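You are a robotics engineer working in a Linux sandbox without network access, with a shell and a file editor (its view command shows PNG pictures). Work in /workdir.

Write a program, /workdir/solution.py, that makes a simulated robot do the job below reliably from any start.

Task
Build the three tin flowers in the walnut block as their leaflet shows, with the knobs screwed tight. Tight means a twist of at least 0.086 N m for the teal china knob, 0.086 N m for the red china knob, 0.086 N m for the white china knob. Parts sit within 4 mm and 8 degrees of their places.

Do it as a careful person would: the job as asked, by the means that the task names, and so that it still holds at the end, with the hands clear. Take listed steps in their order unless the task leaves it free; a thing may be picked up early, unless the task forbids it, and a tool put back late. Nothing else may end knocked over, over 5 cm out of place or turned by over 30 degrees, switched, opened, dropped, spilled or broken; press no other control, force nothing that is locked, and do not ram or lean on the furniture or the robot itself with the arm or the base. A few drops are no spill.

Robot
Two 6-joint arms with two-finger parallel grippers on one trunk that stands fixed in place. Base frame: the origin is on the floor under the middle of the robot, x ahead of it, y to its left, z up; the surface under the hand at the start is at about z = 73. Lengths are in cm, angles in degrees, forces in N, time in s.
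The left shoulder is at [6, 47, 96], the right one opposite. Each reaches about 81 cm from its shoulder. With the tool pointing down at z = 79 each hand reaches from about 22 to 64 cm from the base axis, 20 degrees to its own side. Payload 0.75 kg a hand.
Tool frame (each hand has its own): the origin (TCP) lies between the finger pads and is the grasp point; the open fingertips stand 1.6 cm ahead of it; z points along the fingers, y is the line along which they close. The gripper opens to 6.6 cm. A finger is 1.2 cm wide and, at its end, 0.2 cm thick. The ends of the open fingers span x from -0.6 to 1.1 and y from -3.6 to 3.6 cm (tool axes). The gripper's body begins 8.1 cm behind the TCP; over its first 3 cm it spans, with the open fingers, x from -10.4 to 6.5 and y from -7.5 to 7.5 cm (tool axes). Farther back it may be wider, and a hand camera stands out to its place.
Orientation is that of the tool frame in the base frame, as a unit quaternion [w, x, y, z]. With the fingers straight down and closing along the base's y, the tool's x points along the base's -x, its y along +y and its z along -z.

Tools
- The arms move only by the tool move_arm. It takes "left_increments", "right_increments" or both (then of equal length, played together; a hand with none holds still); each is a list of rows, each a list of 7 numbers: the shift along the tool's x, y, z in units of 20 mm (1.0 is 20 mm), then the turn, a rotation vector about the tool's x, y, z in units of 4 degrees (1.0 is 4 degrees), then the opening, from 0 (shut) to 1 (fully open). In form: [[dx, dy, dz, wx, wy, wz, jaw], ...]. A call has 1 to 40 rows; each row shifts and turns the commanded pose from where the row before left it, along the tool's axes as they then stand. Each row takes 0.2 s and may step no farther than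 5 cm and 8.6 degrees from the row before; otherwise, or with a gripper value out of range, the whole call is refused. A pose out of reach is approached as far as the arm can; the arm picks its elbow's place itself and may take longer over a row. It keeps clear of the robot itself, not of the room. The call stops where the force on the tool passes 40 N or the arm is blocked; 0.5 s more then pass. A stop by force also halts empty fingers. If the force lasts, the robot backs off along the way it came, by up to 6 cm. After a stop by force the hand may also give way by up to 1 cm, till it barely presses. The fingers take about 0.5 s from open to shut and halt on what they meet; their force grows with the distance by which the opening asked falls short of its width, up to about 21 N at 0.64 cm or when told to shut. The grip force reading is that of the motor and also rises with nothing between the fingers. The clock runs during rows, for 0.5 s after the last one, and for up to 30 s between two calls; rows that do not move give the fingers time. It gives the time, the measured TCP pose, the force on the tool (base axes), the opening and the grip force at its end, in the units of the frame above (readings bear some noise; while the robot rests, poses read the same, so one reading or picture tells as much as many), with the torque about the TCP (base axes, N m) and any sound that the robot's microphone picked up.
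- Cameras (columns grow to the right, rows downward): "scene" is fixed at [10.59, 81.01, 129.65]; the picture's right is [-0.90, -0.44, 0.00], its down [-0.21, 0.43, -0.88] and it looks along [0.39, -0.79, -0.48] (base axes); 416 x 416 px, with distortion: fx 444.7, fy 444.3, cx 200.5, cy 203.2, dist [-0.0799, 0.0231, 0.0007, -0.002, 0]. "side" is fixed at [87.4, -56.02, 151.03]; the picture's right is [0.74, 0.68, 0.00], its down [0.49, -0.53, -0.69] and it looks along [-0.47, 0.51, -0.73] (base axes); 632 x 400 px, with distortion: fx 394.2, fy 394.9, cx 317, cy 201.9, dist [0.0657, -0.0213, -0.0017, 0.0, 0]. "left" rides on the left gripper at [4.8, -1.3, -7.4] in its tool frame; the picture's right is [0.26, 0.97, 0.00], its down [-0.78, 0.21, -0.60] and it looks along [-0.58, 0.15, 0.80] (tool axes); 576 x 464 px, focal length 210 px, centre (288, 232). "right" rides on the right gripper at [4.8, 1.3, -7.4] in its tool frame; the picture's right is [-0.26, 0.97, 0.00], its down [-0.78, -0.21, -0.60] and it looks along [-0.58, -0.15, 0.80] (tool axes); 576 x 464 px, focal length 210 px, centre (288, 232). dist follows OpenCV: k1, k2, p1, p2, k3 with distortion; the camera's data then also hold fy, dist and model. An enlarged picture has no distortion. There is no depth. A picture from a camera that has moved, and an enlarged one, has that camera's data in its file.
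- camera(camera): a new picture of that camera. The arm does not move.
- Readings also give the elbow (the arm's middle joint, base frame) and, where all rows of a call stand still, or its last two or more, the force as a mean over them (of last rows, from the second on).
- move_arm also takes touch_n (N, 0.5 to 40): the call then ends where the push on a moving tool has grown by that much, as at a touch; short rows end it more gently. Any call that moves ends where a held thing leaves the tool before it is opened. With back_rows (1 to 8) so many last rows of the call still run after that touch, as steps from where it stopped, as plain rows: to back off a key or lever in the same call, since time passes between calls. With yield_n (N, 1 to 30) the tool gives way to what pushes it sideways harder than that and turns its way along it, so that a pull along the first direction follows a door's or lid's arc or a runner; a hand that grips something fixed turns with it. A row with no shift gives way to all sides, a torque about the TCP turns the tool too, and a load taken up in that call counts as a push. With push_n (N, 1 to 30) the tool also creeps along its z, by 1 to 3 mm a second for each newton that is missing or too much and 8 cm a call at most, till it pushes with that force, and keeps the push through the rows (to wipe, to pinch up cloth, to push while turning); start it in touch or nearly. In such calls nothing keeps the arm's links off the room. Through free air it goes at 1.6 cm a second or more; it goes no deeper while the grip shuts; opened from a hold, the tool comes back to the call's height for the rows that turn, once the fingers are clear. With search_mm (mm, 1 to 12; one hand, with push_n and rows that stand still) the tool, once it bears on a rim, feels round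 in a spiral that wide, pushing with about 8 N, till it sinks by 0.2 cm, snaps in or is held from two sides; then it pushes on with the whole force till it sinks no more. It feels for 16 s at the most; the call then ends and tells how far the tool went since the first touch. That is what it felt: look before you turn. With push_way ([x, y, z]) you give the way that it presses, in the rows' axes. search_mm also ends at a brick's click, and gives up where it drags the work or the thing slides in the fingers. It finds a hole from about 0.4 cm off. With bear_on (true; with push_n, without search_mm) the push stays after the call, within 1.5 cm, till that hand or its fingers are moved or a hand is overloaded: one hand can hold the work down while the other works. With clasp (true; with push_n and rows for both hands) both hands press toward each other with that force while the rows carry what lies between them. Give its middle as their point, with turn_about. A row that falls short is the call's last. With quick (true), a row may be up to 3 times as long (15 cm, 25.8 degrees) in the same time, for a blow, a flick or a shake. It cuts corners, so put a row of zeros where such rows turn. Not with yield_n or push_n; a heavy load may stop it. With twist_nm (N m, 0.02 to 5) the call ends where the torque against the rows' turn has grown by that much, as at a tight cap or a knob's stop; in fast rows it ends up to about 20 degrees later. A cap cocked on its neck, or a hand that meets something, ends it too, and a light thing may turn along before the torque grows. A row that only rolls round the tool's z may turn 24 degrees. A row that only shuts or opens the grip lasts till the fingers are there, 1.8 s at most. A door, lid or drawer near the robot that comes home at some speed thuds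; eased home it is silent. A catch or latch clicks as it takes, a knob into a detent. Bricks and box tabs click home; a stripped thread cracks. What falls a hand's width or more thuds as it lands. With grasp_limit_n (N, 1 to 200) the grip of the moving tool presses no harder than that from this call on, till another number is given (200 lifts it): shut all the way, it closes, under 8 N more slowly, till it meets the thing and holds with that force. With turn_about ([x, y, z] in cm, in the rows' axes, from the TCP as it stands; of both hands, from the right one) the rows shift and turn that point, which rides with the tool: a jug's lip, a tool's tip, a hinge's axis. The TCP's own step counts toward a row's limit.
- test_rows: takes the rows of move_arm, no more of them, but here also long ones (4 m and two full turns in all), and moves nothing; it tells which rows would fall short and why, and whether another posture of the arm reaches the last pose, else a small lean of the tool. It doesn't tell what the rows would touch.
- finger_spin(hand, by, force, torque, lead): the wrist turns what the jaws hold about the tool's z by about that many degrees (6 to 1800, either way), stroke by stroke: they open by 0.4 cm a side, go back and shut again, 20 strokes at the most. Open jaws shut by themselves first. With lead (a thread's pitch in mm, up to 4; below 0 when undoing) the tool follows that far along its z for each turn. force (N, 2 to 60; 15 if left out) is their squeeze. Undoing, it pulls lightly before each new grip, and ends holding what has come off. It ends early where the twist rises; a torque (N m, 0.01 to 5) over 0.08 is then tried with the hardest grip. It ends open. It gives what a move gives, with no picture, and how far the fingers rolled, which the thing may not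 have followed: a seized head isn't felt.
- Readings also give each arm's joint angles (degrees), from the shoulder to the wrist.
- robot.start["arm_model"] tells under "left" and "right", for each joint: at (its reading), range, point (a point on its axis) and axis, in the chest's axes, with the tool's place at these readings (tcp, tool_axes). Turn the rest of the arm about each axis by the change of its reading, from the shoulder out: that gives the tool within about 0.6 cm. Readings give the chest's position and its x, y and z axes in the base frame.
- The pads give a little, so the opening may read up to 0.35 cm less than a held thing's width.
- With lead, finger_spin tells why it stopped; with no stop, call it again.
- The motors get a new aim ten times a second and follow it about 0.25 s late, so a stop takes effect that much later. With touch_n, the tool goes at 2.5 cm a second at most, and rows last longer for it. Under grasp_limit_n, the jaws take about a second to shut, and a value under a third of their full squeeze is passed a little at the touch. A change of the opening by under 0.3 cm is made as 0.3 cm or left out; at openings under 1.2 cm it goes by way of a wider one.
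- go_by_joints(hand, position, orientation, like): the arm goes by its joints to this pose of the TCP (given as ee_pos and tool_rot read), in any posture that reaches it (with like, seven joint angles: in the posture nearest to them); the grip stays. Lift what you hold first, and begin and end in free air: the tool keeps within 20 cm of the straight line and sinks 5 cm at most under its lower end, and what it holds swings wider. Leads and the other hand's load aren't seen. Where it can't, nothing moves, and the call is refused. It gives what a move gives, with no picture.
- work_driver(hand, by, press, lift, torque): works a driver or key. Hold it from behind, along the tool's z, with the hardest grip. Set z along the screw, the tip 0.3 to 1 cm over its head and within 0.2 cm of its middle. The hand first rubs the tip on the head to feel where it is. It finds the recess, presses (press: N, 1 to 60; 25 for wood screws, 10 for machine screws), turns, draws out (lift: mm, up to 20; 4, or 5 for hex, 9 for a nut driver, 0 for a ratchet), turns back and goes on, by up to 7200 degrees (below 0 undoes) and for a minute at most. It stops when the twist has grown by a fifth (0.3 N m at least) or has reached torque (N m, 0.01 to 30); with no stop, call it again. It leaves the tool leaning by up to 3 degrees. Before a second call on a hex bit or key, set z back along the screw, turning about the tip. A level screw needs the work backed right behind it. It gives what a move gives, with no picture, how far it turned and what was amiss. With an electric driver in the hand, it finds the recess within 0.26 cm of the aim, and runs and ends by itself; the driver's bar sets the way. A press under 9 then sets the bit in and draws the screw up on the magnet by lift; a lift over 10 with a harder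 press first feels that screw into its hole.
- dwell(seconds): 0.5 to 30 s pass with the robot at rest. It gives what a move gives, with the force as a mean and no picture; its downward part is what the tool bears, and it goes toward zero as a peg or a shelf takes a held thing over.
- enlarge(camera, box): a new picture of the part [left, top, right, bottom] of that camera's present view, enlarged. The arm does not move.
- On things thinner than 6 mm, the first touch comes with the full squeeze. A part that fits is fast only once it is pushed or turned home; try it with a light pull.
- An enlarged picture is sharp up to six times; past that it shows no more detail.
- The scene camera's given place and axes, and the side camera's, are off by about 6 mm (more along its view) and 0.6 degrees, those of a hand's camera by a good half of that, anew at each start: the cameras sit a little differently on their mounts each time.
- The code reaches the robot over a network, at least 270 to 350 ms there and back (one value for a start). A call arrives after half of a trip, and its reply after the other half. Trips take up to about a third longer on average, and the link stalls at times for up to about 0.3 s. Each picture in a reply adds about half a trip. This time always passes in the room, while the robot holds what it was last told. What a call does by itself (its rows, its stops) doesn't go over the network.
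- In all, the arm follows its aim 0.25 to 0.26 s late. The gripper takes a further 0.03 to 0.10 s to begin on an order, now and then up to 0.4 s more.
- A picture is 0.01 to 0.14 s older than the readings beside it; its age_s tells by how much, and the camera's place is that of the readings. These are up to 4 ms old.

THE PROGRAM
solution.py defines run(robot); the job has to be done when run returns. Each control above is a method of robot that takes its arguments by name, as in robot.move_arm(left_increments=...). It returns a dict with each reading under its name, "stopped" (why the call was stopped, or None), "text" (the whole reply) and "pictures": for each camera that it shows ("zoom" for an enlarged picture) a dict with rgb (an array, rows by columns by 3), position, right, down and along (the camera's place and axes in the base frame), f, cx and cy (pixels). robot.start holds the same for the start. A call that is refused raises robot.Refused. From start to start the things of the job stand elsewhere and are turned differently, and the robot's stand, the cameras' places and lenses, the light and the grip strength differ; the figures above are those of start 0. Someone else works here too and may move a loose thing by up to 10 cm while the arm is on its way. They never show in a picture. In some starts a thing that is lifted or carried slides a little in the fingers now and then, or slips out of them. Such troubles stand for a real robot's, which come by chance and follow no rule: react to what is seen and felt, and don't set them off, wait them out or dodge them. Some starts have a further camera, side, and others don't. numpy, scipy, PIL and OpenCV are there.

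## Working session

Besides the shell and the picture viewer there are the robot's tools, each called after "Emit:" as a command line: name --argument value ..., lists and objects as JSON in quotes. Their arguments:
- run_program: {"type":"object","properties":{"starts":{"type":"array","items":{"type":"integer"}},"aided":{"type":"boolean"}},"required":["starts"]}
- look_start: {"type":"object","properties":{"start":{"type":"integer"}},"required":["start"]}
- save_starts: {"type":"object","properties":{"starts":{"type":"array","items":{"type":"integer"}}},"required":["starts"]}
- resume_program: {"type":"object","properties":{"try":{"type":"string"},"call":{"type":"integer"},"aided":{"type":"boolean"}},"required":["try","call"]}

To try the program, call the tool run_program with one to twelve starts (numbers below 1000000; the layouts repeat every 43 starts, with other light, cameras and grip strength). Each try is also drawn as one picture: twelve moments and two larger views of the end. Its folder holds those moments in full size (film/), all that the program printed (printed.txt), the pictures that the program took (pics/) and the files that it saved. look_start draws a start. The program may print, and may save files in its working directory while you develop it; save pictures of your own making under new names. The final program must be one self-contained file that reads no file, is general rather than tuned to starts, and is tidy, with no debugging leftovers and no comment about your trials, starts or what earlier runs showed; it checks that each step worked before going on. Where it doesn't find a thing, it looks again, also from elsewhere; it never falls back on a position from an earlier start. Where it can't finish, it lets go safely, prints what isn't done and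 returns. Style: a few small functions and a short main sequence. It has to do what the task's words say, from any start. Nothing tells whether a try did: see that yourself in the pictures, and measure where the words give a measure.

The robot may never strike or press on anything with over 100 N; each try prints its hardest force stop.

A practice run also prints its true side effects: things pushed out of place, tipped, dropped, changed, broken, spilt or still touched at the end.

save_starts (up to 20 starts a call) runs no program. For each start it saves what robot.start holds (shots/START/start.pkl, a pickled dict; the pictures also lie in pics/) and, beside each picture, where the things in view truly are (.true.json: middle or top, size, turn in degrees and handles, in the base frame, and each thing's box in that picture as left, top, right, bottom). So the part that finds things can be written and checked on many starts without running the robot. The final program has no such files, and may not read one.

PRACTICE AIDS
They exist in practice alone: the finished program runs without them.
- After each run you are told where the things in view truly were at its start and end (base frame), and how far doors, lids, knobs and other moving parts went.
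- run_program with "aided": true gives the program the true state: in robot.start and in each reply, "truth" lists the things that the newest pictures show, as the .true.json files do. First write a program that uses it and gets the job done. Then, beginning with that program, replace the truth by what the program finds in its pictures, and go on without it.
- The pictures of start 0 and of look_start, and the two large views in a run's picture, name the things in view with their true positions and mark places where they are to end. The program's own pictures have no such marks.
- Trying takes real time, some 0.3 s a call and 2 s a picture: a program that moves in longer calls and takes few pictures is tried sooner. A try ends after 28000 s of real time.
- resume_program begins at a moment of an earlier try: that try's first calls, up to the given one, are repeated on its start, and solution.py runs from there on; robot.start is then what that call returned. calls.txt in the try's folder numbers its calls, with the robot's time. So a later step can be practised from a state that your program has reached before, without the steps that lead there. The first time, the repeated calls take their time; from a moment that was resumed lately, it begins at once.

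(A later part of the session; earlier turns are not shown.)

View /workdir/runs/048_start28/film.png

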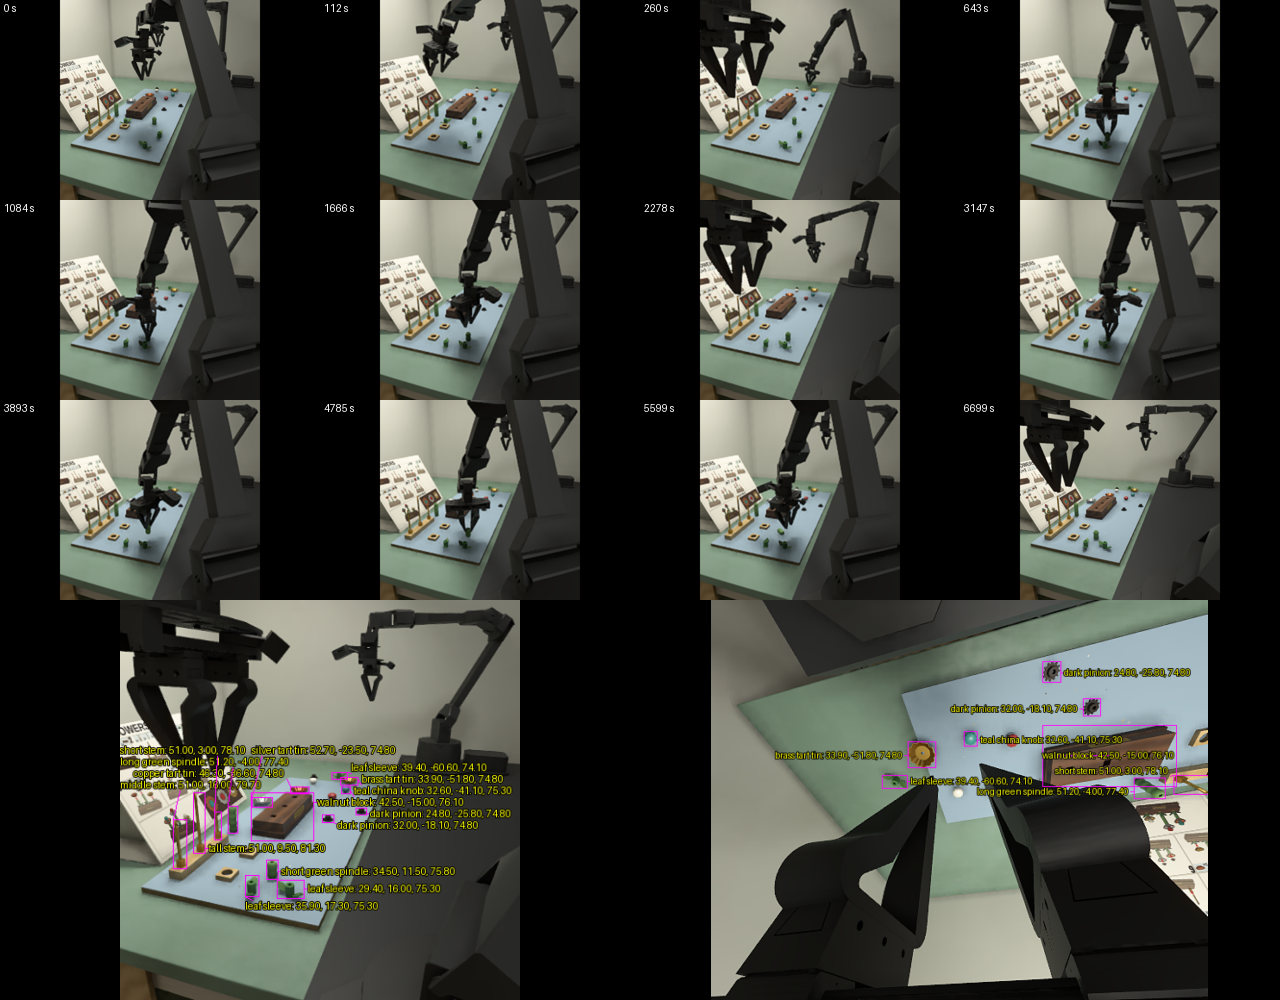

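View /workdir/runs/048_start34/film.png

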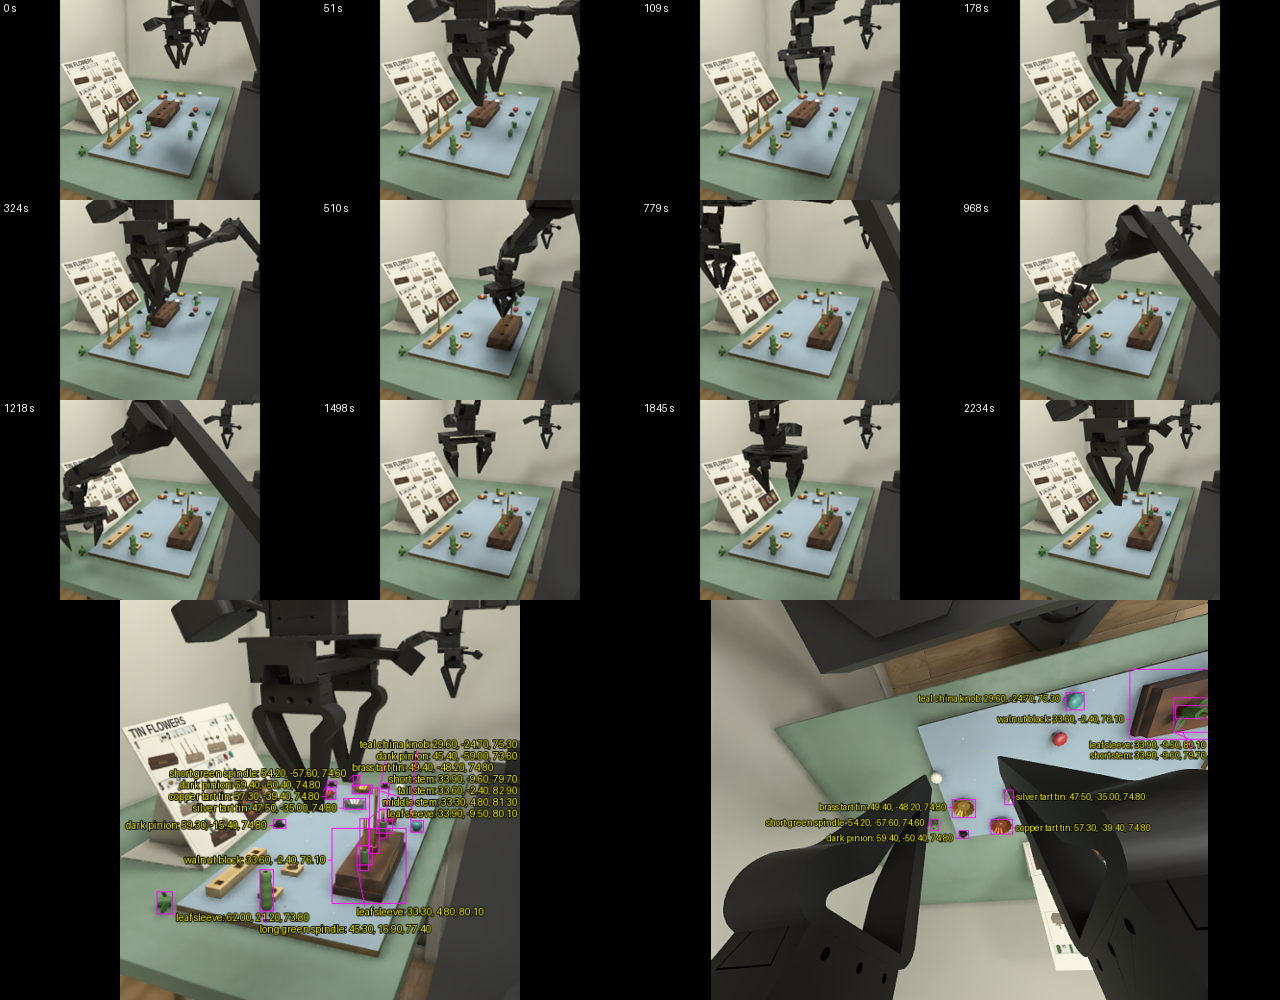

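View /workdir/runs/048_start39/film.png

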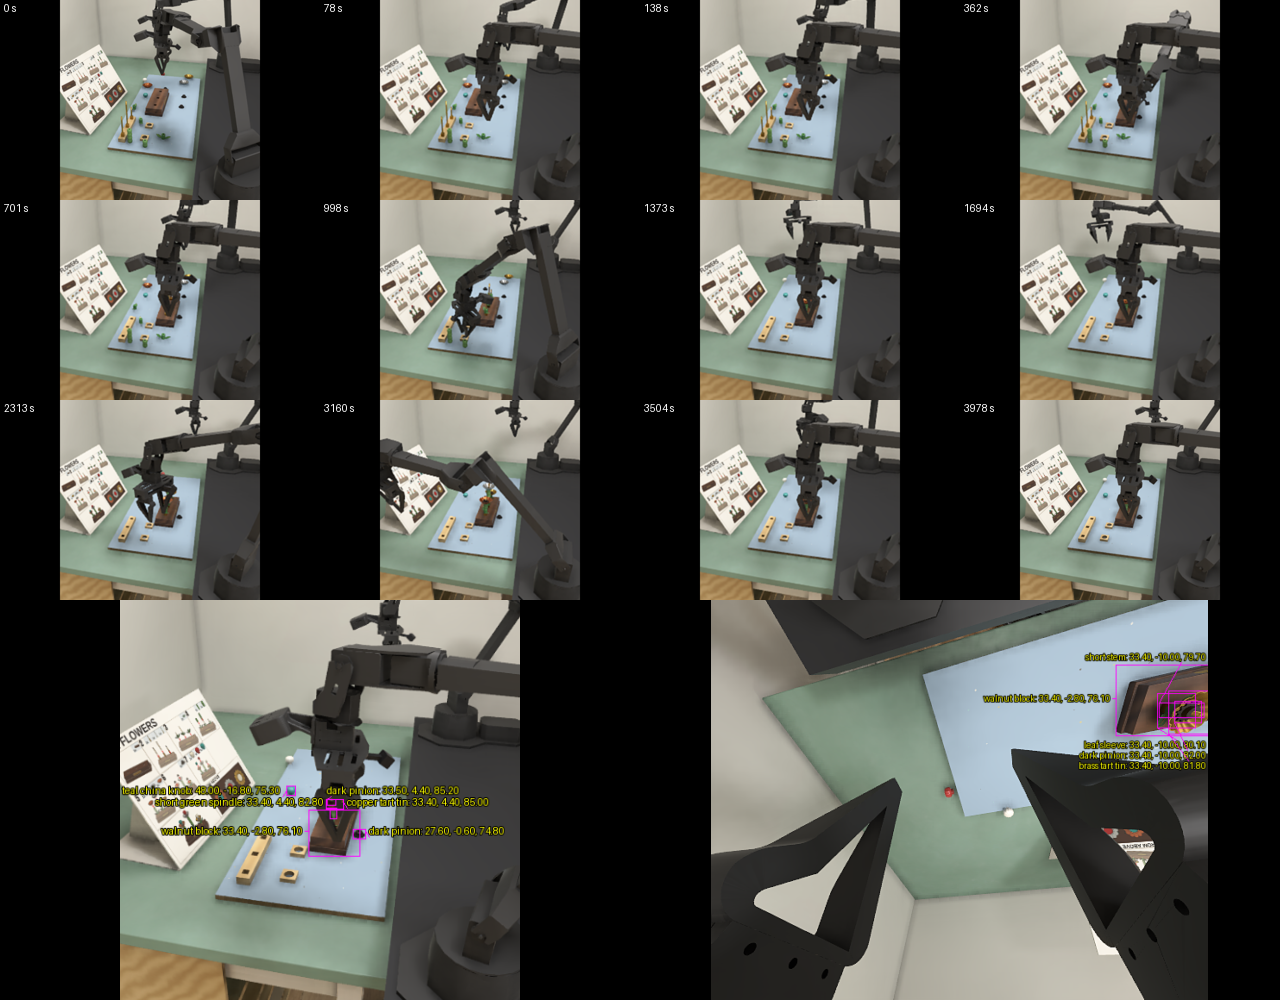

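```bash
cd /workdir && cat src/h_plan.py src/m_main.py
```

```text
# ---------------------------------------------------------------- keeping clear of things

def hand_points():
    """Points over the hand, denser toward the tips; the way that each goes as the jaws open, and its safety margin."""
    counts = 170, 170, 280
    points = np.concatenate([spread_out(shape.skin, count, 4.7 - shape.skin[:, 2])
                             for shape, count in zip((*FINGERS, GRIPPER), counts)])
    opens = np.repeat([[0, 0.5, 0], [0, -0.5, 0], [0, 0, 0]], counts, 0)
    return points, opens, np.repeat([0.16, 0.16, 0.45], counts) - 0.07 * points[:, 2]


HAND, OPENS, MARGINS = hand_points()
DECK_EDGE = 18.5, 84  # x and z, in the robot's frame, of the top front edge of what the arms stand on


def hand_at(tools, opening):
    return apply(tools, HAND + np.multiply.outer(opening, OPENS))


def gaps(points, tree, most):
    """How far these points are from the obstacles and from the ground, which may be brushed."""
    return np.minimum(tree.query(points, distance_upper_bound=most)[0], points[..., 2] - floor(points) + 0.45)


def clearance(arm, joints, opening, tree, most=3):
    """The least gap that hand and forearm leave to the obstacles and the robot's deck, at each of these joints."""
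    tools, elbows = arm.tool(joints), apply(arm.base, arm.elbow(joints + arm.offsets))
    forearm = np.linspace(apply(tools, [0, 0, -arm.hand]), elbows, 9)[1:6]
    deck = length((hand_at(arm.forward(joints), opening)[..., ::2] - DECK_EDGE).clip(0)).min(-1) - 0.5
    hand = (gaps(hand_at(tools, opening), tree, most) - MARGINS).min(-1)
    return np.min([hand, gaps(forearm, tree, 8).min(0) - 4.5, deck], 0)


def squeeze(gap, ample):
    """A cost that grows from 0 to 1 as a gap shrinks from ample to nothing, and is infinite beyond that."""
    return np.where(gap > 0, (1 - np.minimum(gap / ample, 1)) ** 2, np.inf)


def effort(arm, way, opening, tree):
    """How awkward it is to take the tool up to each pose of a way, for many ways at once; infinite where it can't."""
    lean = 180 - tilt_of(way[0])
    worst, costs = np.where(lean < 55, 0.0, np.inf), []
    for tools in way:
        left = np.isfinite(worst)
        joints, openings = arm.solve(tools[left]), np.broadcast_to(opening, left.shape)[left]
        cost = 1.5 * squeeze(arm.slack(joints), 12) + 2 * squeeze(joints[:, 2] - arm.LIMITS[0, 2], 23)
        for mishap in arm.mishaps:
            cost += 1.2 * (length(apply(tools[left], np.eye(3) * 6) - apply(mishap, np.eye(3) * 6)).max(-1) < 4)
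        able = np.isfinite(cost)
        cost[able] += 4 * squeeze(clearance(arm, joints[able], openings[able], tree), 0.9)
        worst[left] = np.maximum(worst[left], cost)
        costs.append(worst + (lean / 35) ** 2)
    return np.array(costs)


def cheapest(options):
    """From pairs of a choice and an array of costs: the choice and the index of the least cost."""
    choice, costs = min(options, key=lambda option: option[1].min())
    if np.isinf(costs.min()):
        raise Trouble("no arm gets there without touching something")
    return choice, np.unravel_index(costs.argmin(), costs.shape)


def within_reach(arm, pose):
    """This pose, drawn toward the shoulder as far as it takes to reach it."""
    inward = unit((apply(arm.base, arm.shoulder) - pose[:3, 3]) * [1, 1, 0])
    poses = shifted(pose, np.arange(0, 20, 0.25)[:, None] * inward)
    return poses[np.argmax(arm.solve(poses)[:, 2] > arm.LIMITS[0, 2] - 2)]


def route(arm, goal, opening, tree):
    """Joint readings that lead up, across and down to a goal, as low as the obstacles allow."""
    def gap(path):
        least = clearance(arm, path, opening, tree, 4)
        if arm.part:
            least = np.minimum(least, gaps(apply(arm.tool(path) @ arm.load, arm.part.shape.corners), tree, 4).min(-1))
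        return least

    def stairs(pose, rise):
        path = arm.solve(np.r_[[pose], between(pose, within_reach(arm, shifted(pose, UP * rise)), 1.5)])
        spare = gap(path)
        return path, spare.min() - min(spare[0], 1) + 0.4

    rises, trials = (0, 3, 6, 10, 15, 21), []
    ups, downs = ({rise: stairs(pose, rise) for rise in rises} for pose in (arm.pose, goal))
    for first, last in sorted(((first, last) for first in rises for last in rises), key=sum):
        (up, spare_up), (down, spare_down) = ups[first], downs[last]
        across = arm.sweep(up[-1], down[-1])
        spare = min(spare_up, spare_down, gap(np.linspace(up[-1], down[-1], 3 * len(across))).min() - 1.5)
        legs = [up[1::2], [up[-1]] * 2] * bool(first) + [across] + [[down[-1]] * 2, down[::2][::-1]] * bool(last)
        trials.append((spare, np.concatenate(legs)))
        if spare > 0:
            break
    return max(trials, key=lambda trial: trial[0])[1]


# ---------------------------------------------------------------- choosing a grasp

PAD = np.array([0.27, 0, 1.2])  # the point between the pads that is brought to a part's axis
LEANS, HEADINGS = np.arange(-180, 180, 7.5), np.arange(0, 360, 15)
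SPINS = frame(rotation=yawed(HEADINGS))
# Where each part may be gripped: the height on its axis, its thickness there, and how unwillingly.
HOLDS = {SLEEVE: [(1.75, 1.6, 0)], TIN: [(1.0, 5.7, 0)], PINION: [(1.3, 1.6, 0), (0.3, 2.75, 8)],
         KNOB: [(1.35, 2.6, 0)], SHORT_SPINDLE: [(2.4, 1.85, 0)], LONG_SPINDLE: [(5.6, 1.85, 0), (4.0, 1.85, 0.3)],
         SHORT_STEM: [(5.3, 0.6, 0)], MIDDLE_STEM: [(6.3, 0.6, 0), (8.5, 0.6, 1)],
         TALL_STEM: [(7.5, 0.6, 0), (11.5, 0.6, 1.5)]}
ROUND = KNOB, SHORT_SPINDLE, LONG_SPINDLE  # these sit right at any turn


def symmetry(shape):
    """From how many of the headings a part is gripped alike."""
    return 12 if shape in ROUND else shape.fold


@lru_cache(None)
def grasps_of(shape):
    """Tool poses in a part's frame by hold, lean and heading; the openings for them, and what each costs."""
    height, thickness, cost = np.array(HOLDS[shape]).T[..., None, None]
    grasps = frame(height[..., None] * UP, pointing(HEADINGS, LEANS[:, None])) @ frame(-PAD)
    sector = grasps[:, :, :len(HEADINGS) // symmetry(shape)]
    hands = np.concatenate([hand_at(backed(sector, back), thickness + 1) for back in range(4)], -2)
    wings = np.r_[shape.skin[length(shape.skin[:, :2]) > max(thickness.max() / 2 + 0.2, 1.2)], [UP * 99]]
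    body, wings = (cKDTree(skin).query(hands, distance_upper_bound=1.2)[0].min(-1) for skin in (shape.skin, wings))
    cost = cost + 4 * squeeze(body - 0.2, 0.28) + 3 * squeeze(wings, 1.1)
    return grasps, np.clip(thickness + 1.2, 2.6, 6.6), np.tile(cost, symmetry(shape))


def off_ground(tools, opening):
    """These tool poses, raised a little where the fingertips would touch the ground."""
    hand = hand_at(tools, opening)
    return shifted(tools, UP * np.clip(0.15 - (hand[..., 2] - floor(hand)).min(-1, keepdims=True), 0, 0.35))


def backed(tools, distance):
    return tools @ frame(-UP * distance)


def handling(arm, tools, opening, tree):
    """The effort of taking a part up, or of setting it down, with the tool at these poses."""
    clear = off_ground(tools, opening)
    way = [clear, backed(clear, 1.5), backed(clear, 4), shifted(clear, UP * 3)]
    return effort(arm, way, opening, tree)[-1] + 12 * tools[..., 2, 1] ** 2 + 4 * (clear - tools)[..., 2, 3]


def stand_off(tools):
    """A pose over these from which the camera sees both the part in the hand and the place under it."""
    ahead = -unit(tools[..., :3, 0] * [1, 1, 0]) * (3.2 + 8 * tools[..., 2:3, 0])
    return shifted(tools, UP * 3.5 + ahead)


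def release_heights(part):
    """Heights over its seat at which a part may be let go."""
    return np.linspace(max(part.entry - 1.2, 0), 0, int(part.entry / 1.5) + 1)


def mounting(arm, part, tools, opening, tree):
    """The effort of leading a part to its seat, where the tool has these poses, for each height of letting go."""
    heights = release_heights(part)
    way = [shifted(tools, UP * part.entry), stand_off(shifted(tools, UP * part.entry))]
    costs = effort(arm, way + [shifted(tools, UP * height) for height in heights], opening, tree)[2:]
    if part.base.shape is BLOCK:
        costs += 4 * (tools[..., 2, 0] > 0.2)  # leaning back, the camera does not see a stem's foot
    return (costs.T + heights * (0.6 if part.shape in ROUND else 1.5 if part.shape is SLEEVE else 2.5)).T


def untidiness(shape, tilts):
    """How unwillingly a part is set down at these tilts."""
    falls = (LYING in shape.rests) & (np.abs(tilts) != 90)
    return np.where(tilts == 0, 0, 6 + np.abs(tilts) / 15 + 6 * falls)


def resting(shape, load, spot):
    """Poses of a held part on the ground at a spot, by its tilt between the pads (LEANS) and its turn (HEADINGS)."""
    axis = unit(load[1, :3] * [1, 1, 0])
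    poses = SPINS @ frame(rotation=np.array([[turn(axis * tilt)] for tilt in LEANS])) @ frame(-shape.middle)
    return shifted(poses, spot + UP * (0.05 - apply(poses, shape.corners)[..., 2].min(-1, keepdims=True)))


# ---------------------------------------------------------------- main sequence

def build(job, part):
    """Mount a part, and screw it tight if it is a knob. A bare block that was moved meanwhile is brought back first."""
    if not any(other.mounted for other in job.parts):
        bring_block(job)
    add_part(job, part)
    if part.shape is KNOB:
        screw(job, part)
        square_up(job, part)
    part.done = True


def free_hand(job, arm):
    """Set down what a hand still holds; if it has lost a part, see whether that fell onto its seat."""
    part = arm.part
    if part and arm.width > 0.2 and not part.mounted:
        near_base = length((arm.pose @ arm.load - part.goal)[:2, 3]) < 1
        rise = (part.goal - arm.pose @ arm.load)[2, 3] + part.entry + 1.5 if near_base else 3
        arm.line(within_reach(arm, shifted(arm.pose, UP * max(rise, 1))), 1)
        set_down(job, arm, free_spot(job, part, [arm]))
    else:
        let_go(arm, min(arm.width + 1.2, 6.6))
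        if part:
            inspect(job, part, look_at(job, part.shape, part.goal, 2))


def recover(job):
    """Free the hands, and look over the table again."""
    for arm in [arm for arm in job.arms if not arm.parked]:
        arm.mishaps += [arm.pose] * 2
        free_hand(job, arm)
    survey(job)


def persist(job, step, *arguments):
    """Do a step; after any trouble, recover and try once more."""
    for arm in job.arms:
        arm.mishaps.clear()
    for attempt in range(7):
        try:
            if attempt and job.fixtures:
                recover(job)
            return step(job, *arguments)
        except job.troubles as trouble:
            print("Trouble:", trouble)
            note("TROUBLE", trouble, [(arm.side, arm.joints, arm.width) for arm in job.arms if not arm.parked])
    raise Trouble("a step failed again and again")


def withdraw(job):
    """Set down whatever is still held, or else let go of it, and take both hands clear."""
    for arm in job.arms:
        with suppress(*job.troubles):
            if arm.part:
                free_hand(job, arm)
        with suppress(*job.troubles):
            if arm.part:
                let_go(arm, arm.opening)
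    for arm in job.arms * 3:
        with suppress(*job.troubles):
            park(job, [arm])


def run(robot):
    job = Job(robot)
    try:
        persist(job, survey)
        persist(job, bring_block)
        for part in job.parts:
            persist(job, build, part)
    except Trouble as trouble:
        print(f"Stopped, because {trouble}. Not done:", ", ".join(part.name for part in job.parts if not part.done))
    withdraw(job)
```

```bash
cd /workdir && cat src/k_skills.py
```

```text
# ---------------------------------------------------------------- measuring at close range

def measure_load(arm, view, spread):
    """Correct the pose of the held part in the hand, also if it has swung, spun or slid between the pads."""
    shape, pads, before = arm.part.shape, arm.pose @ frame(PAD), arm.pose @ arm.load
    swings = pads @ frame(rotation=euler("Y", np.arange(-60, 61, 10))) @ inverse(pads)
    slides = frame(np.outer(np.arange(-3, 1.1, 0.5), UP)) if shape.height > 3 else SPINS[[1, 2, -1, -2]]
    pose, share = fit(shape, before, [view], spread, pads)
    for _ in range(2):
        if share < 0.68:
            wider = best_fit(shape, [*swings @ pose, *pose @ slides], [view], [0.3, 0.1, 0.3, 3, 5, 8], pads)[0]
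            wider = fit(shape, wider, [view], spread, pads)
            pose, share = wider if share_of(wider) > share + 0.06 else (pose, share)
    note("   held", arm.part.name, share, off(before, pose), views=[view], fits=[(shape, pose)])
    if share < 0.58:
        raise Trouble(f"the {arm.part.name} does not lie in the hand as it should")
    arm.load = inverse(arm.pose) @ (most_like(pose @ SPINS, before) if shape in ROUND else pose)


def look_at_load(arm):
    view = zoom(arm, apply(arm.pose @ arm.load, arm.part.shape.corners), 0.8)
    measure_load(arm, view, [0.15, 0.1, 0.1, 1.5, 2, 5])


def measure_base(job, base, view, slack, load=()):
    """Correct the pose of the block or of a stem, which may be off by about this slack."""
    if base is job.block:
        starts, spread, others = [base.pose], [slack, slack, 0.01, 0.01, 0.01, 5 * slack], job.solids(base)
    else:
        starts, spread = [base.pose, base.goal], [slack, slack, 0.01, 0.2, 0.2, 0.01]
        others = job.near(base.goal[:3, 3], base)
    pose, share = best_fit(base.shape, starts, [view], spread, others=[*others, *load])
    if share < 0.65:
        starts = shifted(starts[-1], grid(*[np.array([-2.5, 0, 2.5]) * slack] * 2, [0]).reshape(-1, 3))
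        pose, share = best_fit(base.shape, [pose, *starts], [view], spread, others=[*others, *load])
    note("   base", base.name, share, off(base.pose, pose), views=[view], fits=[(base.shape, pose)])
    if share < 0.47:
        raise Trouble(f"the {base.name} is not where it should be")
    job.update(base, pose)


def inspect(job, part, views):
    """Measure how a part sits on its base; it counts as mounted only if the views show it there."""
    others = job.near(part.goal[:3, 3], part)
    if part.base is job.block:
        spread, starts = [0.07, 0.07, 0.2, 0.3, 0.3, 0.01], [part.goal]
    else:
        spread, starts = [0.07, 0.07, 0.15, 1, 1, 7], part.goal @ SPINS[:len(SPINS) // symmetry(part.shape)]
    if part.shape is KNOB:
        starts = np.r_[starts, shifted(starts, -UP * THREAD)]
    pose, share = best_fit(part.shape, starts, views, spread, others=others)
    part.mounted = share > 0.55
    if part.mounted:
        job.update(part, pose)
    note("   sits", part.name, share, part.mounted and misfit(part), views=views, fits=[(part.shape, pose)])
    return part.mounted


def misfit(part):
    """How high a mounted part is over its seat, and by what angle it is turned from it."""
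    error = inverse(part.goal) @ part.pose
    return error[2, 3], 0 if part.shape in ROUND else wrap(heading_of(error[:3, 0]), 360 / part.shape.fold)


def turned_by(job, parts):
    """The greatest angle by which one of these mounted parts is seen to be turned from its seat."""
    for part in parts:
        views, others = look_at(job, *part.solid, 2 if part.shape is SLEEVE else 1), job.near(part.goal[:3, 3], part)
        starts = part.pose @ frame(rotation=yawed(np.arange(0, 360 / part.shape.fold, 7.5)))
        part.pose = best_fit(part.shape, starts, views, [0.1, 0.1, 0.1, 1, 1, 4], others=others)[0]
        note("   turned", part.name, misfit(part)[1], views=views, fits=[part.solid])
    return max(abs(misfit(part)[1]) for part in parts)


def check_seat(job, arm, part):
    """Inspect a part from where the hand is, and from elsewhere if it does not show."""
    if not inspect(job, part, [zoom(arm, apply(part.goal, part.shape.corners), 1.5)]):
        if not inspect(job, part, look_at(job, part.shape, part.goal, 2)):
            raise Trouble(f"the {part.name} is not on its seat")


# ---------------------------------------------------------------- taking up and setting down

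def close_on(arm, tool, part, hold):
    """From a little way back, bring the open fingers to a pose and shut them on a part, at one of its holds."""
    thickness = HOLDS[part.shape][hold][1]
    arm.line(backed(tool, 1.5))
    arm.line(tool, 1)
    arm.settle(tool, PAD)
    note("   at", apply(arm.pose, PAD) - apply(tool, PAD))
    if part.shape is PINION and hold == 0:  # its hub is short: close in over the teeth, then sink onto them
        arm.grip(thickness + 0.3)
        arm.line(shifted(tool, -0.5 * part.pose[:3, 2]), 0.3, free=False)
        note("   sunk", apply(arm.pose, PAD) - apply(tool, PAD), arm.width)
    arm.grip(0)
    arm.grip(0)
    note("   width", arm.width)
    if not -0.6 < arm.width - thickness < 0.3:
        raise Trouble("the fingers did not close on the part as they should")


def let_go(arm, opening):
    """Open the fingers and draw them back."""
    arm.part = None
    arm.grip(opening)
    arm.line(within_reach(arm, backed(arm.pose, 4)))


def pick(job, arm, part, index):
    """Take a loose part up with one of its grasps."""
    grasps, openings, _ = grasps_of(part.shape)
    opening, tool = openings[index[0], 0, 0], part.pose @ grasps[index]
    note("pick", part.name, arm.side, part.pose[:3, 3], "tilt", tilt_of(part.pose), "lean", LEANS[index[1]], "az", HEADINGS[index[2]])
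    travel(job, arm, backed(off_ground(tool, opening), 4), opening)
    views = [zoom(arm, apply(part.pose, part.shape.corners), 1.2)]
    others = job.near(part.pose[:3, 3], part) + [(RACK, frame())]
    pose, share = fit_lying(part.shape, part.pose, views, others, 0.25)
    note("   seen", share, off(part.pose, pose), views=views, fits=[(part.shape, pose)])
    if share < 0.45:
        raise Trouble(f"the {part.name} is not where it was")
    part.pose = pose
    tool = off_ground(most_like(pose @ SPINS @ grasps[index], tool), opening)
    close_on(arm, tool, part, index[0])
    arm.part, arm.load, arm.opening = part, inverse(arm.pose) @ pose, opening
    arm.line(shifted(arm.pose, UP * 3), 1)
    look_at_load(arm)
    rise = (arm.pose @ arm.load - pose)[2, 3]
    if rise < 1.8 and tilt_of(pose) < 5:
        arm.line(shifted(arm.pose, UP * -rise), 1, free=False)
        let_go(arm, opening)
        raise Trouble(f"the {part.name} slides in the fingers")


def free_spot(job, part, arms):
    """A spot with room around it, well away from the table's edges, and handy for these arms."""
    spots = GROUND[::3, ::3].reshape(-1, 3)
    inland = (TABLE_SIDES - np.c_[spots[:, :2], -spots[:, :2]]).min(1) > 5.5 + part.shape.height
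    spots = spots[inland & (room(spots, [(MAT_RIM, frame())]) > 4) & (spots[:, 0] < 14) & (spots[:, 1] > -46)]
    space = room(spots, job.solids(part) + job.fixtures + job.reserved)
    costs = (7.5 - space).clip(0) ** 2 / 3 + 0.03 * length(spots - part.pose[:3, 3])
    for arm in arms:
        costs += (np.abs(length((spots - apply(arm.base, arm.shoulder))[:, :2]) - 43) - 7).clip(0) ** 2 / 60
    return spots[costs.argmin()] + UP * floor(spots[costs.argmin()])


def set_down(job, arm, spot):
    """Put the held part down at a spot: upright if the arm can, else so that it will be easier to take up."""
    part, poses = arm.part, resting(arm.part.shape, arm.load, spot)
    tools = poses @ inverse(arm.load)
    outward = poses[..., :3, 2] @ unit((spot - apply(arm.base, arm.shoulder)) * [1, 1, 0])
    costs = handling(arm, tools, arm.opening, job.obstacles()) + untidiness(part.shape, LEANS[:, None]) + 2 * outward
    turning = np.abs(arm.solve(tools)[..., 5] - arm.joints[5]) / 400
    index = cheapest([(arm, costs + turning)])[1]
    note("set down", part.name, spot, LEANS[index[0]], costs[index])
    tool = off_ground(tools[index], arm.opening)
    travel(job, arm, shifted(tool, UP * 2))
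    arm.line(shifted(tool, UP * -0.1), 0.5, free=False)
    part.pose = arm.pose @ arm.load
    part.pose = frame([*part.pose[:2, 3], poses[index][2, 3] - 0.05], poses[index][:3, :3])
    let_go(arm, arm.opening)
    return LEANS[index[0]] == 0


def picking(job, part):
    """For each arm, the cost of taking a part up with each of its grasps."""
    grasps, openings, costs = grasps_of(part.shape)
    tree = job.obstacles(part)
    return {arm: handling(arm, part.pose @ grasps, openings, tree) + costs for arm in job.arms}


def staging(job, part, arm, spot):
    """For each grasp, the cost of setting a part down at a spot."""
    grasps, openings, _ = grasps_of(part.shape)
    costs = handling(arm, frame(spot) @ grasps, openings, job.obstacles(part)).min(2, keepdims=True)
    return np.min([np.roll(costs, round(tilt / 7.5), 1) + untidiness(part.shape, tilt) for tilt in LEANS], 0)


def shift_part(job, part, options):
    """Move a part by the cheapest of these options: an arm and a spot, with the cost of each grasp."""
    (arm, spot), index = cheapest(options)
    pick(job, arm, part, index)
    if not set_down(job, arm, spot) and not examine(job, part):
        raise Trouble(f"the {part.name} is not where it was set down")


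# ---------------------------------------------------------------- bringing the block within reach

FINGERTIP = np.array([0.63, 0, 1.67])
PRESS = 1.1  # how far below the block's top the fingertips are aimed, so that they bear on it
# Tool poses in the block's frame, with the fingertips at the mouths of two neighbouring holes.
PINCHES = frame(grid([-3.6, 3.6], [0], [3.8]), pointing(np.array([[-90], [90]]), [20, 30, 40])) @ frame(-FINGERTIP)
PINCH_COSTS = np.array([3, 0, 0])  # by lean: at the greater ones, the fingertips' corners find the holes more easily


def working_place(job):
    """A place for the block, across the near side of the mat, where each stem lies straight under one of the hands."""
    x, y, _ = np.mean([apply(arm.base, arm.shoulder) for arm in job.arms], 0)
    yaw = 90 * np.sign(job.block.pose[1, 0] + 1e-9)
    return frame([max(x + 26, 5.7 - MAT_SIDES[0]), y - 3, 0], yawed(yaw))


def in_the_way(job, place):
    """A part that lies where the block is to pass or to stand; None if there is none."""
    for part in job.parts:
        if part.pose is not None and not part.mounted:
            corners = apply(part.pose, part.shape.corners)
            if room(corners, job.reserved).min() < 1.5 or room(corners, [(BLOCK, place)]).min() < 3:
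                return part


def pinch_holes(arm, tool):
    """Press the fingertips into two holes of the block and shut them; True if they have a hold."""
    arm.line(shifted(tool, UP * 0.8))
    arm.settle(shifted(tool, UP * 0.8), FINGERTIP)
    arm.line(shifted(tool, UP * -PRESS), 0.3, free=False)
    arm.grip(0)
    note("   pinch", arm.width, apply(arm.pose, FINGERTIP) - apply(tool, FINGERTIP))
    return 5 < arm.width < 6.3


def slide_block(job, arm, pinch, place):
    """Slide the pinched block toward a place, a little at a time, for as long as the fingertips stay in its holes."""
    poses, seated = between(job.block.pose, place, 0.8, 2), apply(arm.pose, FINGERTIP)[2]
    for stretch in np.array_split(poses, len(poses) // 3 + 1):
        try:
            arm.follow(arm.solve(shifted(stretch @ pinch, UP * -PRESS)), free=False)
        except Trouble:
            note("   slipped")
            return
        reached = arm.pose @ inverse(pinch)
        job.update(job.block, frame(reached[:3, 3] * [1, 1, 0], yawed(heading_of(reached[:3, 0]))))
        note("   dragged", off(stretch[-1], reached), arm.width, apply(arm.pose, FINGERTIP)[2] - seated)
        if apply(arm.pose, FINGERTIP)[2] > seated + 0.25 or arm.width < 5:
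            return


def drag_block(job, place):
    """Pinch the block by two of its holes, and slide it as far toward a place as one arm can."""
    start, path, tree = job.block.pose, between(job.block.pose, place, 2, 6), job.obstacles(job.block)
    way = [backed(start @ PINCHES, 4), start @ PINCHES] + [pose @ PINCHES for pose in path]
    short = np.linspace(20, 0, len(path)).reshape(-1, 1, 1, 1) + PINCH_COSTS
    arm, (last, *index) = cheapest((arm, effort(arm, way, 6.6, tree)[2:] + short) for arm in job.arms)
    pinch = PINCHES[tuple(index)]
    note("drag", arm.side, last, len(path), index)
    travel(job, arm, shifted(start @ pinch, UP * 4), 6.6)
    measure_base(job, job.block, zoom(arm, [apply(start @ pinch, FINGERTIP)], 7), 0.3)
    if pinch_holes(arm, job.block.pose @ pinch):
        slide_block(job, arm, pinch, path[last])
    arm.grip(6.6)
    arm.line(within_reach(arm, shifted(arm.pose, UP * 7)))
    measure_base(job, job.block, snap(arm), 0.5)
    if length(apply(job.block.pose, BLOCK.corners) - apply(start, BLOCK.corners)).max() < 1.5:
        arm.mishaps += [start @ pinch] * 2


def bring_block(job):
    place = working_place(job)
    for _ in range(30):
        if length(apply(job.block.pose, BLOCK.corners) - apply(place, BLOCK.corners)).max() < 2.2:
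            job.reserved = []
            return
        job.reserved = [(BLOCK, pose) for pose in (job.block.pose, *between(job.block.pose, place, 3, 10))]
        part = in_the_way(job, place)
        if part is None:
            drag_block(job, place)
            continue
        spots = {arm: free_spot(job, part, [arm]) for arm in job.arms}
        shift_part(job, part, [((arm, spots[arm]), costs + staging(job, part, arm, spots[arm]))
                               for arm, costs in picking(job, part).items()])
    raise Trouble("the block does not get to its place")


# ---------------------------------------------------------------- mounting a part

def by_symmetry(shape, costs):
    """The least of the costs of all grasps that hold a part alike."""
    return np.tile(costs.reshape(*costs.shape[:2], symmetry(shape), -1).min(2), symmetry(shape))


def ways_to_fetch(job, part, mounts):
    """Options for a loose part, with each grasp's cost: an arm, and a spot to set it down at first, or None."""
    grasps, openings, unwilling = grasps_of(part.shape)
    picks, tree = picking(job, part), job.obstacles(part)
    options = [((arm, None), picks[arm] + mounts[arm]) for arm in job.arms]
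    if min(costs.min() for _, costs in options) > 2.5:
        for arm in job.arms:
            for taker in job.arms:
                if np.isfinite(picks[arm].min() + mounts[taker].min()):
                    spot = free_spot(job, part, [arm, taker])
                    onward = (handling(taker, frame(spot) @ grasps, openings, tree) + unwilling + mounts[taker]).min()
                    options.append(((arm, spot), picks[arm] + staging(job, part, arm, spot) + onward + 1.5))
    note("fetch", part.name, [(arm.side, spot is None, costs.min()) for (arm, spot), costs in options], [m.min() for m in mounts.values()])
    return options


def fetch(job, part):
    """Get a part, or a like one, into a hand that can mount it, by way of a free spot if it must be gripped anew."""
    grasps, openings, _ = grasps_of(part.shape)
    tree = job.obstacles(part)
    mounts = {arm: by_symmetry(part.shape, mounting(arm, part, part.goal @ grasps, openings, tree).min(0))
              for arm in job.arms}
    alike = [other for other in job.parts if (other.shape, other.paint) == (part.shape, part.paint)]
    for _ in range(5):
        ways = {other: ways_to_fetch(job, other, mounts) for other in alike
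                if other.pose is not None and not other.mounted}
        if not ways:
            raise Trouble(f"the {part.name} is not in sight")
        best = min(ways, key=lambda other: min(costs.min() for _, costs in ways[other]))
        part.pose, best.pose = best.pose, part.pose
        (arm, spot), index = cheapest(ways[best])
        if spot is None:
            pick(job, arm, part, index)
            return arm
        shift_part(job, part, ways[best])
    raise Trouble(f"the {part.name} cannot be brought into a good grasp")


def choose_seat(job, arm):
    """The handiest turn at which the held part sits right: its seat so turned, and the height of letting go."""
    part = arm.part
    spins = SPINS if part.shape in ROUND else SPINS[::len(SPINS) // part.shape.fold]
    tools = part.goal @ spins @ inverse(arm.load)
    costs = mounting(arm, part, tools, arm.opening, job.obstacles())
    level, spin = cheapest([(arm, costs + np.abs(arm.solve(tools)[:, 5] - arm.joints[5]) / 600)])[1]
    note("   seat", costs[level, spin], "release", release_heights(part)[level], "heading", heading_of(-tools[spin, :3, 0]))
    return part.seat @ spins[spin], release_heights(part)[level]


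def over_seat(arm, seat, height):
    """The tool pose at which the held part is at a height over its seat."""
    return arm.part.base.pose @ seat @ frame(UP * height) @ inverse(arm.load)


def line_up(job, arm):
    """With the held part standing off its base, measure where both truly are; True if the part is upright."""
    part, held = arm.part, arm.pose @ arm.load
    view = zoom(arm, np.r_[apply(held, part.shape.corners), apply(part.goal, [[0, 0, 0], [0, 0, part.entry]])], 1.2)
    measure_load(arm, view, [0.1, 0.05, 0.05, 1, 1.5, 3])
    held = arm.pose @ arm.load
    measure_base(job, part.base, view, 0.15, [(part.shape, held)])
    return tilt_of(held) < 7


def lifts_flower(job, arm):
    """Lift the held knob a little; True if the flower rises with it, as it does once the thread has caught."""
    pressed = arm.pose
    arm.line(shifted(pressed, UP * 1.2))
    rise = (arm.pose - pressed)[2, 3]
    tin = next(part for part in job.parts if part.base is arm.part.base and part.shape is TIN)
    views, others = [zoom(arm, apply(tin.pose, TIN.corners), 2)], [(KNOB, arm.pose @ arm.load)]
    stayed, risen = (fit(TIN, shifted(tin.pose, UP * z), views, [0.15, 0.15, 0.15, 2, 2, 4], others=others)
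                     for z in (0, rise))
    note("   lifts?", rise, stayed[1], risen[1], off(tin.pose, stayed[0]), off(tin.pose, risen[0]), views=views, fits=[(TIN, max(stayed, risen, key=share_of)[0])])
    return max(stayed, risen, key=share_of)[0][2, 3] > tin.pose[2, 3] + rise / 2


def press_on(arm, tool):
    """Press the held part lightly on past a tool pose, at which it meets its base; True if it goes on."""
    foot = arm.load[:3, 3]
    arm.line(shifted(tool, UP * 1.5))
    arm.line(shifted(tool, UP * 0.5))
    arm.settle(shifted(tool, UP * 0.5), foot)
    note("   above", apply(arm.pose, foot) - apply(tool, foot))
    for depth in (0.8, 1.2):
        arm.line(shifted(tool, UP * -depth), 0.3, free=False)
        sunk = (apply(tool, foot) - apply(arm.pose, foot))[2]
        note("   engage", apply(arm.pose, foot) - apply(tool, foot), arm.reply[arm.side + "_force"], arm.width)
        if sunk > min(0.62 * depth, 0.75 * arm.part.entry):
            return True
        if sunk < 0.25:
            break
    return False


def lead_down(arm, seat, height):
    """Lead the held part down to a height over its seat; True if the hand got there without being held back."""
    tool = over_seat(arm, seat, height - 0.1)
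    arm.line(tool, 0.6, free=False)
    lag = apply(arm.pose, arm.load[:3, 3]) - apply(tool, arm.load[:3, 3])
    note("   home", lag, arm.reply[arm.side + "_force"], arm.width, arm.joints)
    return length(lag[:2]) < 0.6 and lag[2] < 1.1


def engage(job, arm, seat, height):
    """Bring the held part onto its base and down to a height over its seat; if it does not go, lift it off."""
    part, tool = arm.part, over_seat(arm, seat, arm.part.entry)
    went_on = press_on(arm, tool)
    if not went_on and part.shape is KNOB:
        went_on = lifts_flower(job, arm)
    if went_on and (lead_down(arm, seat, height) or part.base is not job.block):
        return True
    arm.mishaps.append(tool)
    arm.line(shifted(tool, UP * 2), 1)
    return False


def leave(job, arm):
    """Let go of the held part at its seat, and check that it is there."""
    part = arm.part
    part.pose, part.mounted = part.goal, True
    let_go(arm, arm.opening)
    check_seat(job, arm, part)


def mount(job, arm):
    """Lead the held part into its hole or over its stem."""
    for _ in range(7):
        seat, height = choose_seat(job, arm)
        travel(job, arm, stand_off(over_seat(arm, seat, arm.part.entry)))
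        if line_up(job, arm) and engage(job, arm, seat, height):
            return leave(job, arm)
    raise Trouble(f"the {arm.part.name} does not go on")


# ---------------------------------------------------------------- putting a mounted part right

def righted(part):
    """A mounted part's seat, at the nearest turn at which it sits right."""
    return part.seat @ frame(rotation=yawed(heading_of((inverse(part.goal) @ part.pose)[:3, 0]) - misfit(part)[1]))


def regrip(job, part, onward):
    """Grip a mounted part again, with an arm that can take it on to a pose; gives that arm, if there is one."""
    grasps, openings, unwilling = grasps_of(part.shape)
    tools, tree = part.pose @ grasps, job.obstacles(part)
    way = [tools, backed(tools, 1.5), backed(tools, 4), *(pose @ grasps for pose in between(part.pose, onward, 2, 15))]
    options = [(arm, effort(arm, [*way, backed(way[-1], 4)], openings, tree)[-1] + unwilling) for arm in job.arms]
    note("regrip", part.name, [costs.min() for _, costs in options])
    if min(costs.min() for _, costs in options) < 9:
        arm, index = cheapest(options)
        arm.opening = openings[index[0], 0, 0]
        travel(job, arm, backed(tools[index], 4), arm.opening)
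        check_seat(job, arm, part)
        close_on(arm, most_like(part.pose @ SPINS @ grasps[index], tools[index]), part, index[0])
        arm.part, arm.load = part, inverse(arm.pose) @ part.pose
        return arm


def set_right(job, part):
    """Press a mounted part home and turn it right, if it needs that."""
    for _ in range(2):
        height, angle = misfit(part)
        if (height > 0.35 or abs(angle) > 3) and (arm := regrip(job, part, part.base.pose @ righted(part))):
            lead_down(arm, righted(part), 0)
            leave(job, arm)


def take_off(job, part):
    """Lift a mounted part off its stem, and set it down."""
    rise = UP * (part.entry + 1.5)
    if arm := regrip(job, part, shifted(part.pose, rise)):
        part.mounted = False
        arm.line(shifted(arm.pose, rise), 0.6, free=False)
        look_at_load(arm)
        set_down(job, arm, free_spot(job, part, [arm]))


def add_part(job, part):
    """Mount a part. Leaves that it covers are looked at before and after; if they have turned, it comes off again."""
    below = [other for other in job.parts if other.base is part.base and other.mounted and other is not part]
    for _ in range(3):
        if below and below[-1].shape is SLEEVE and turned_by(job, below[-1:]) > 4.5:
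            if part.mounted:
                take_off(job, part)
            set_right(job, below[-1])
        if part.mounted:
            break
        mount(job, fetch(job, part))
    set_right(job, part)
```

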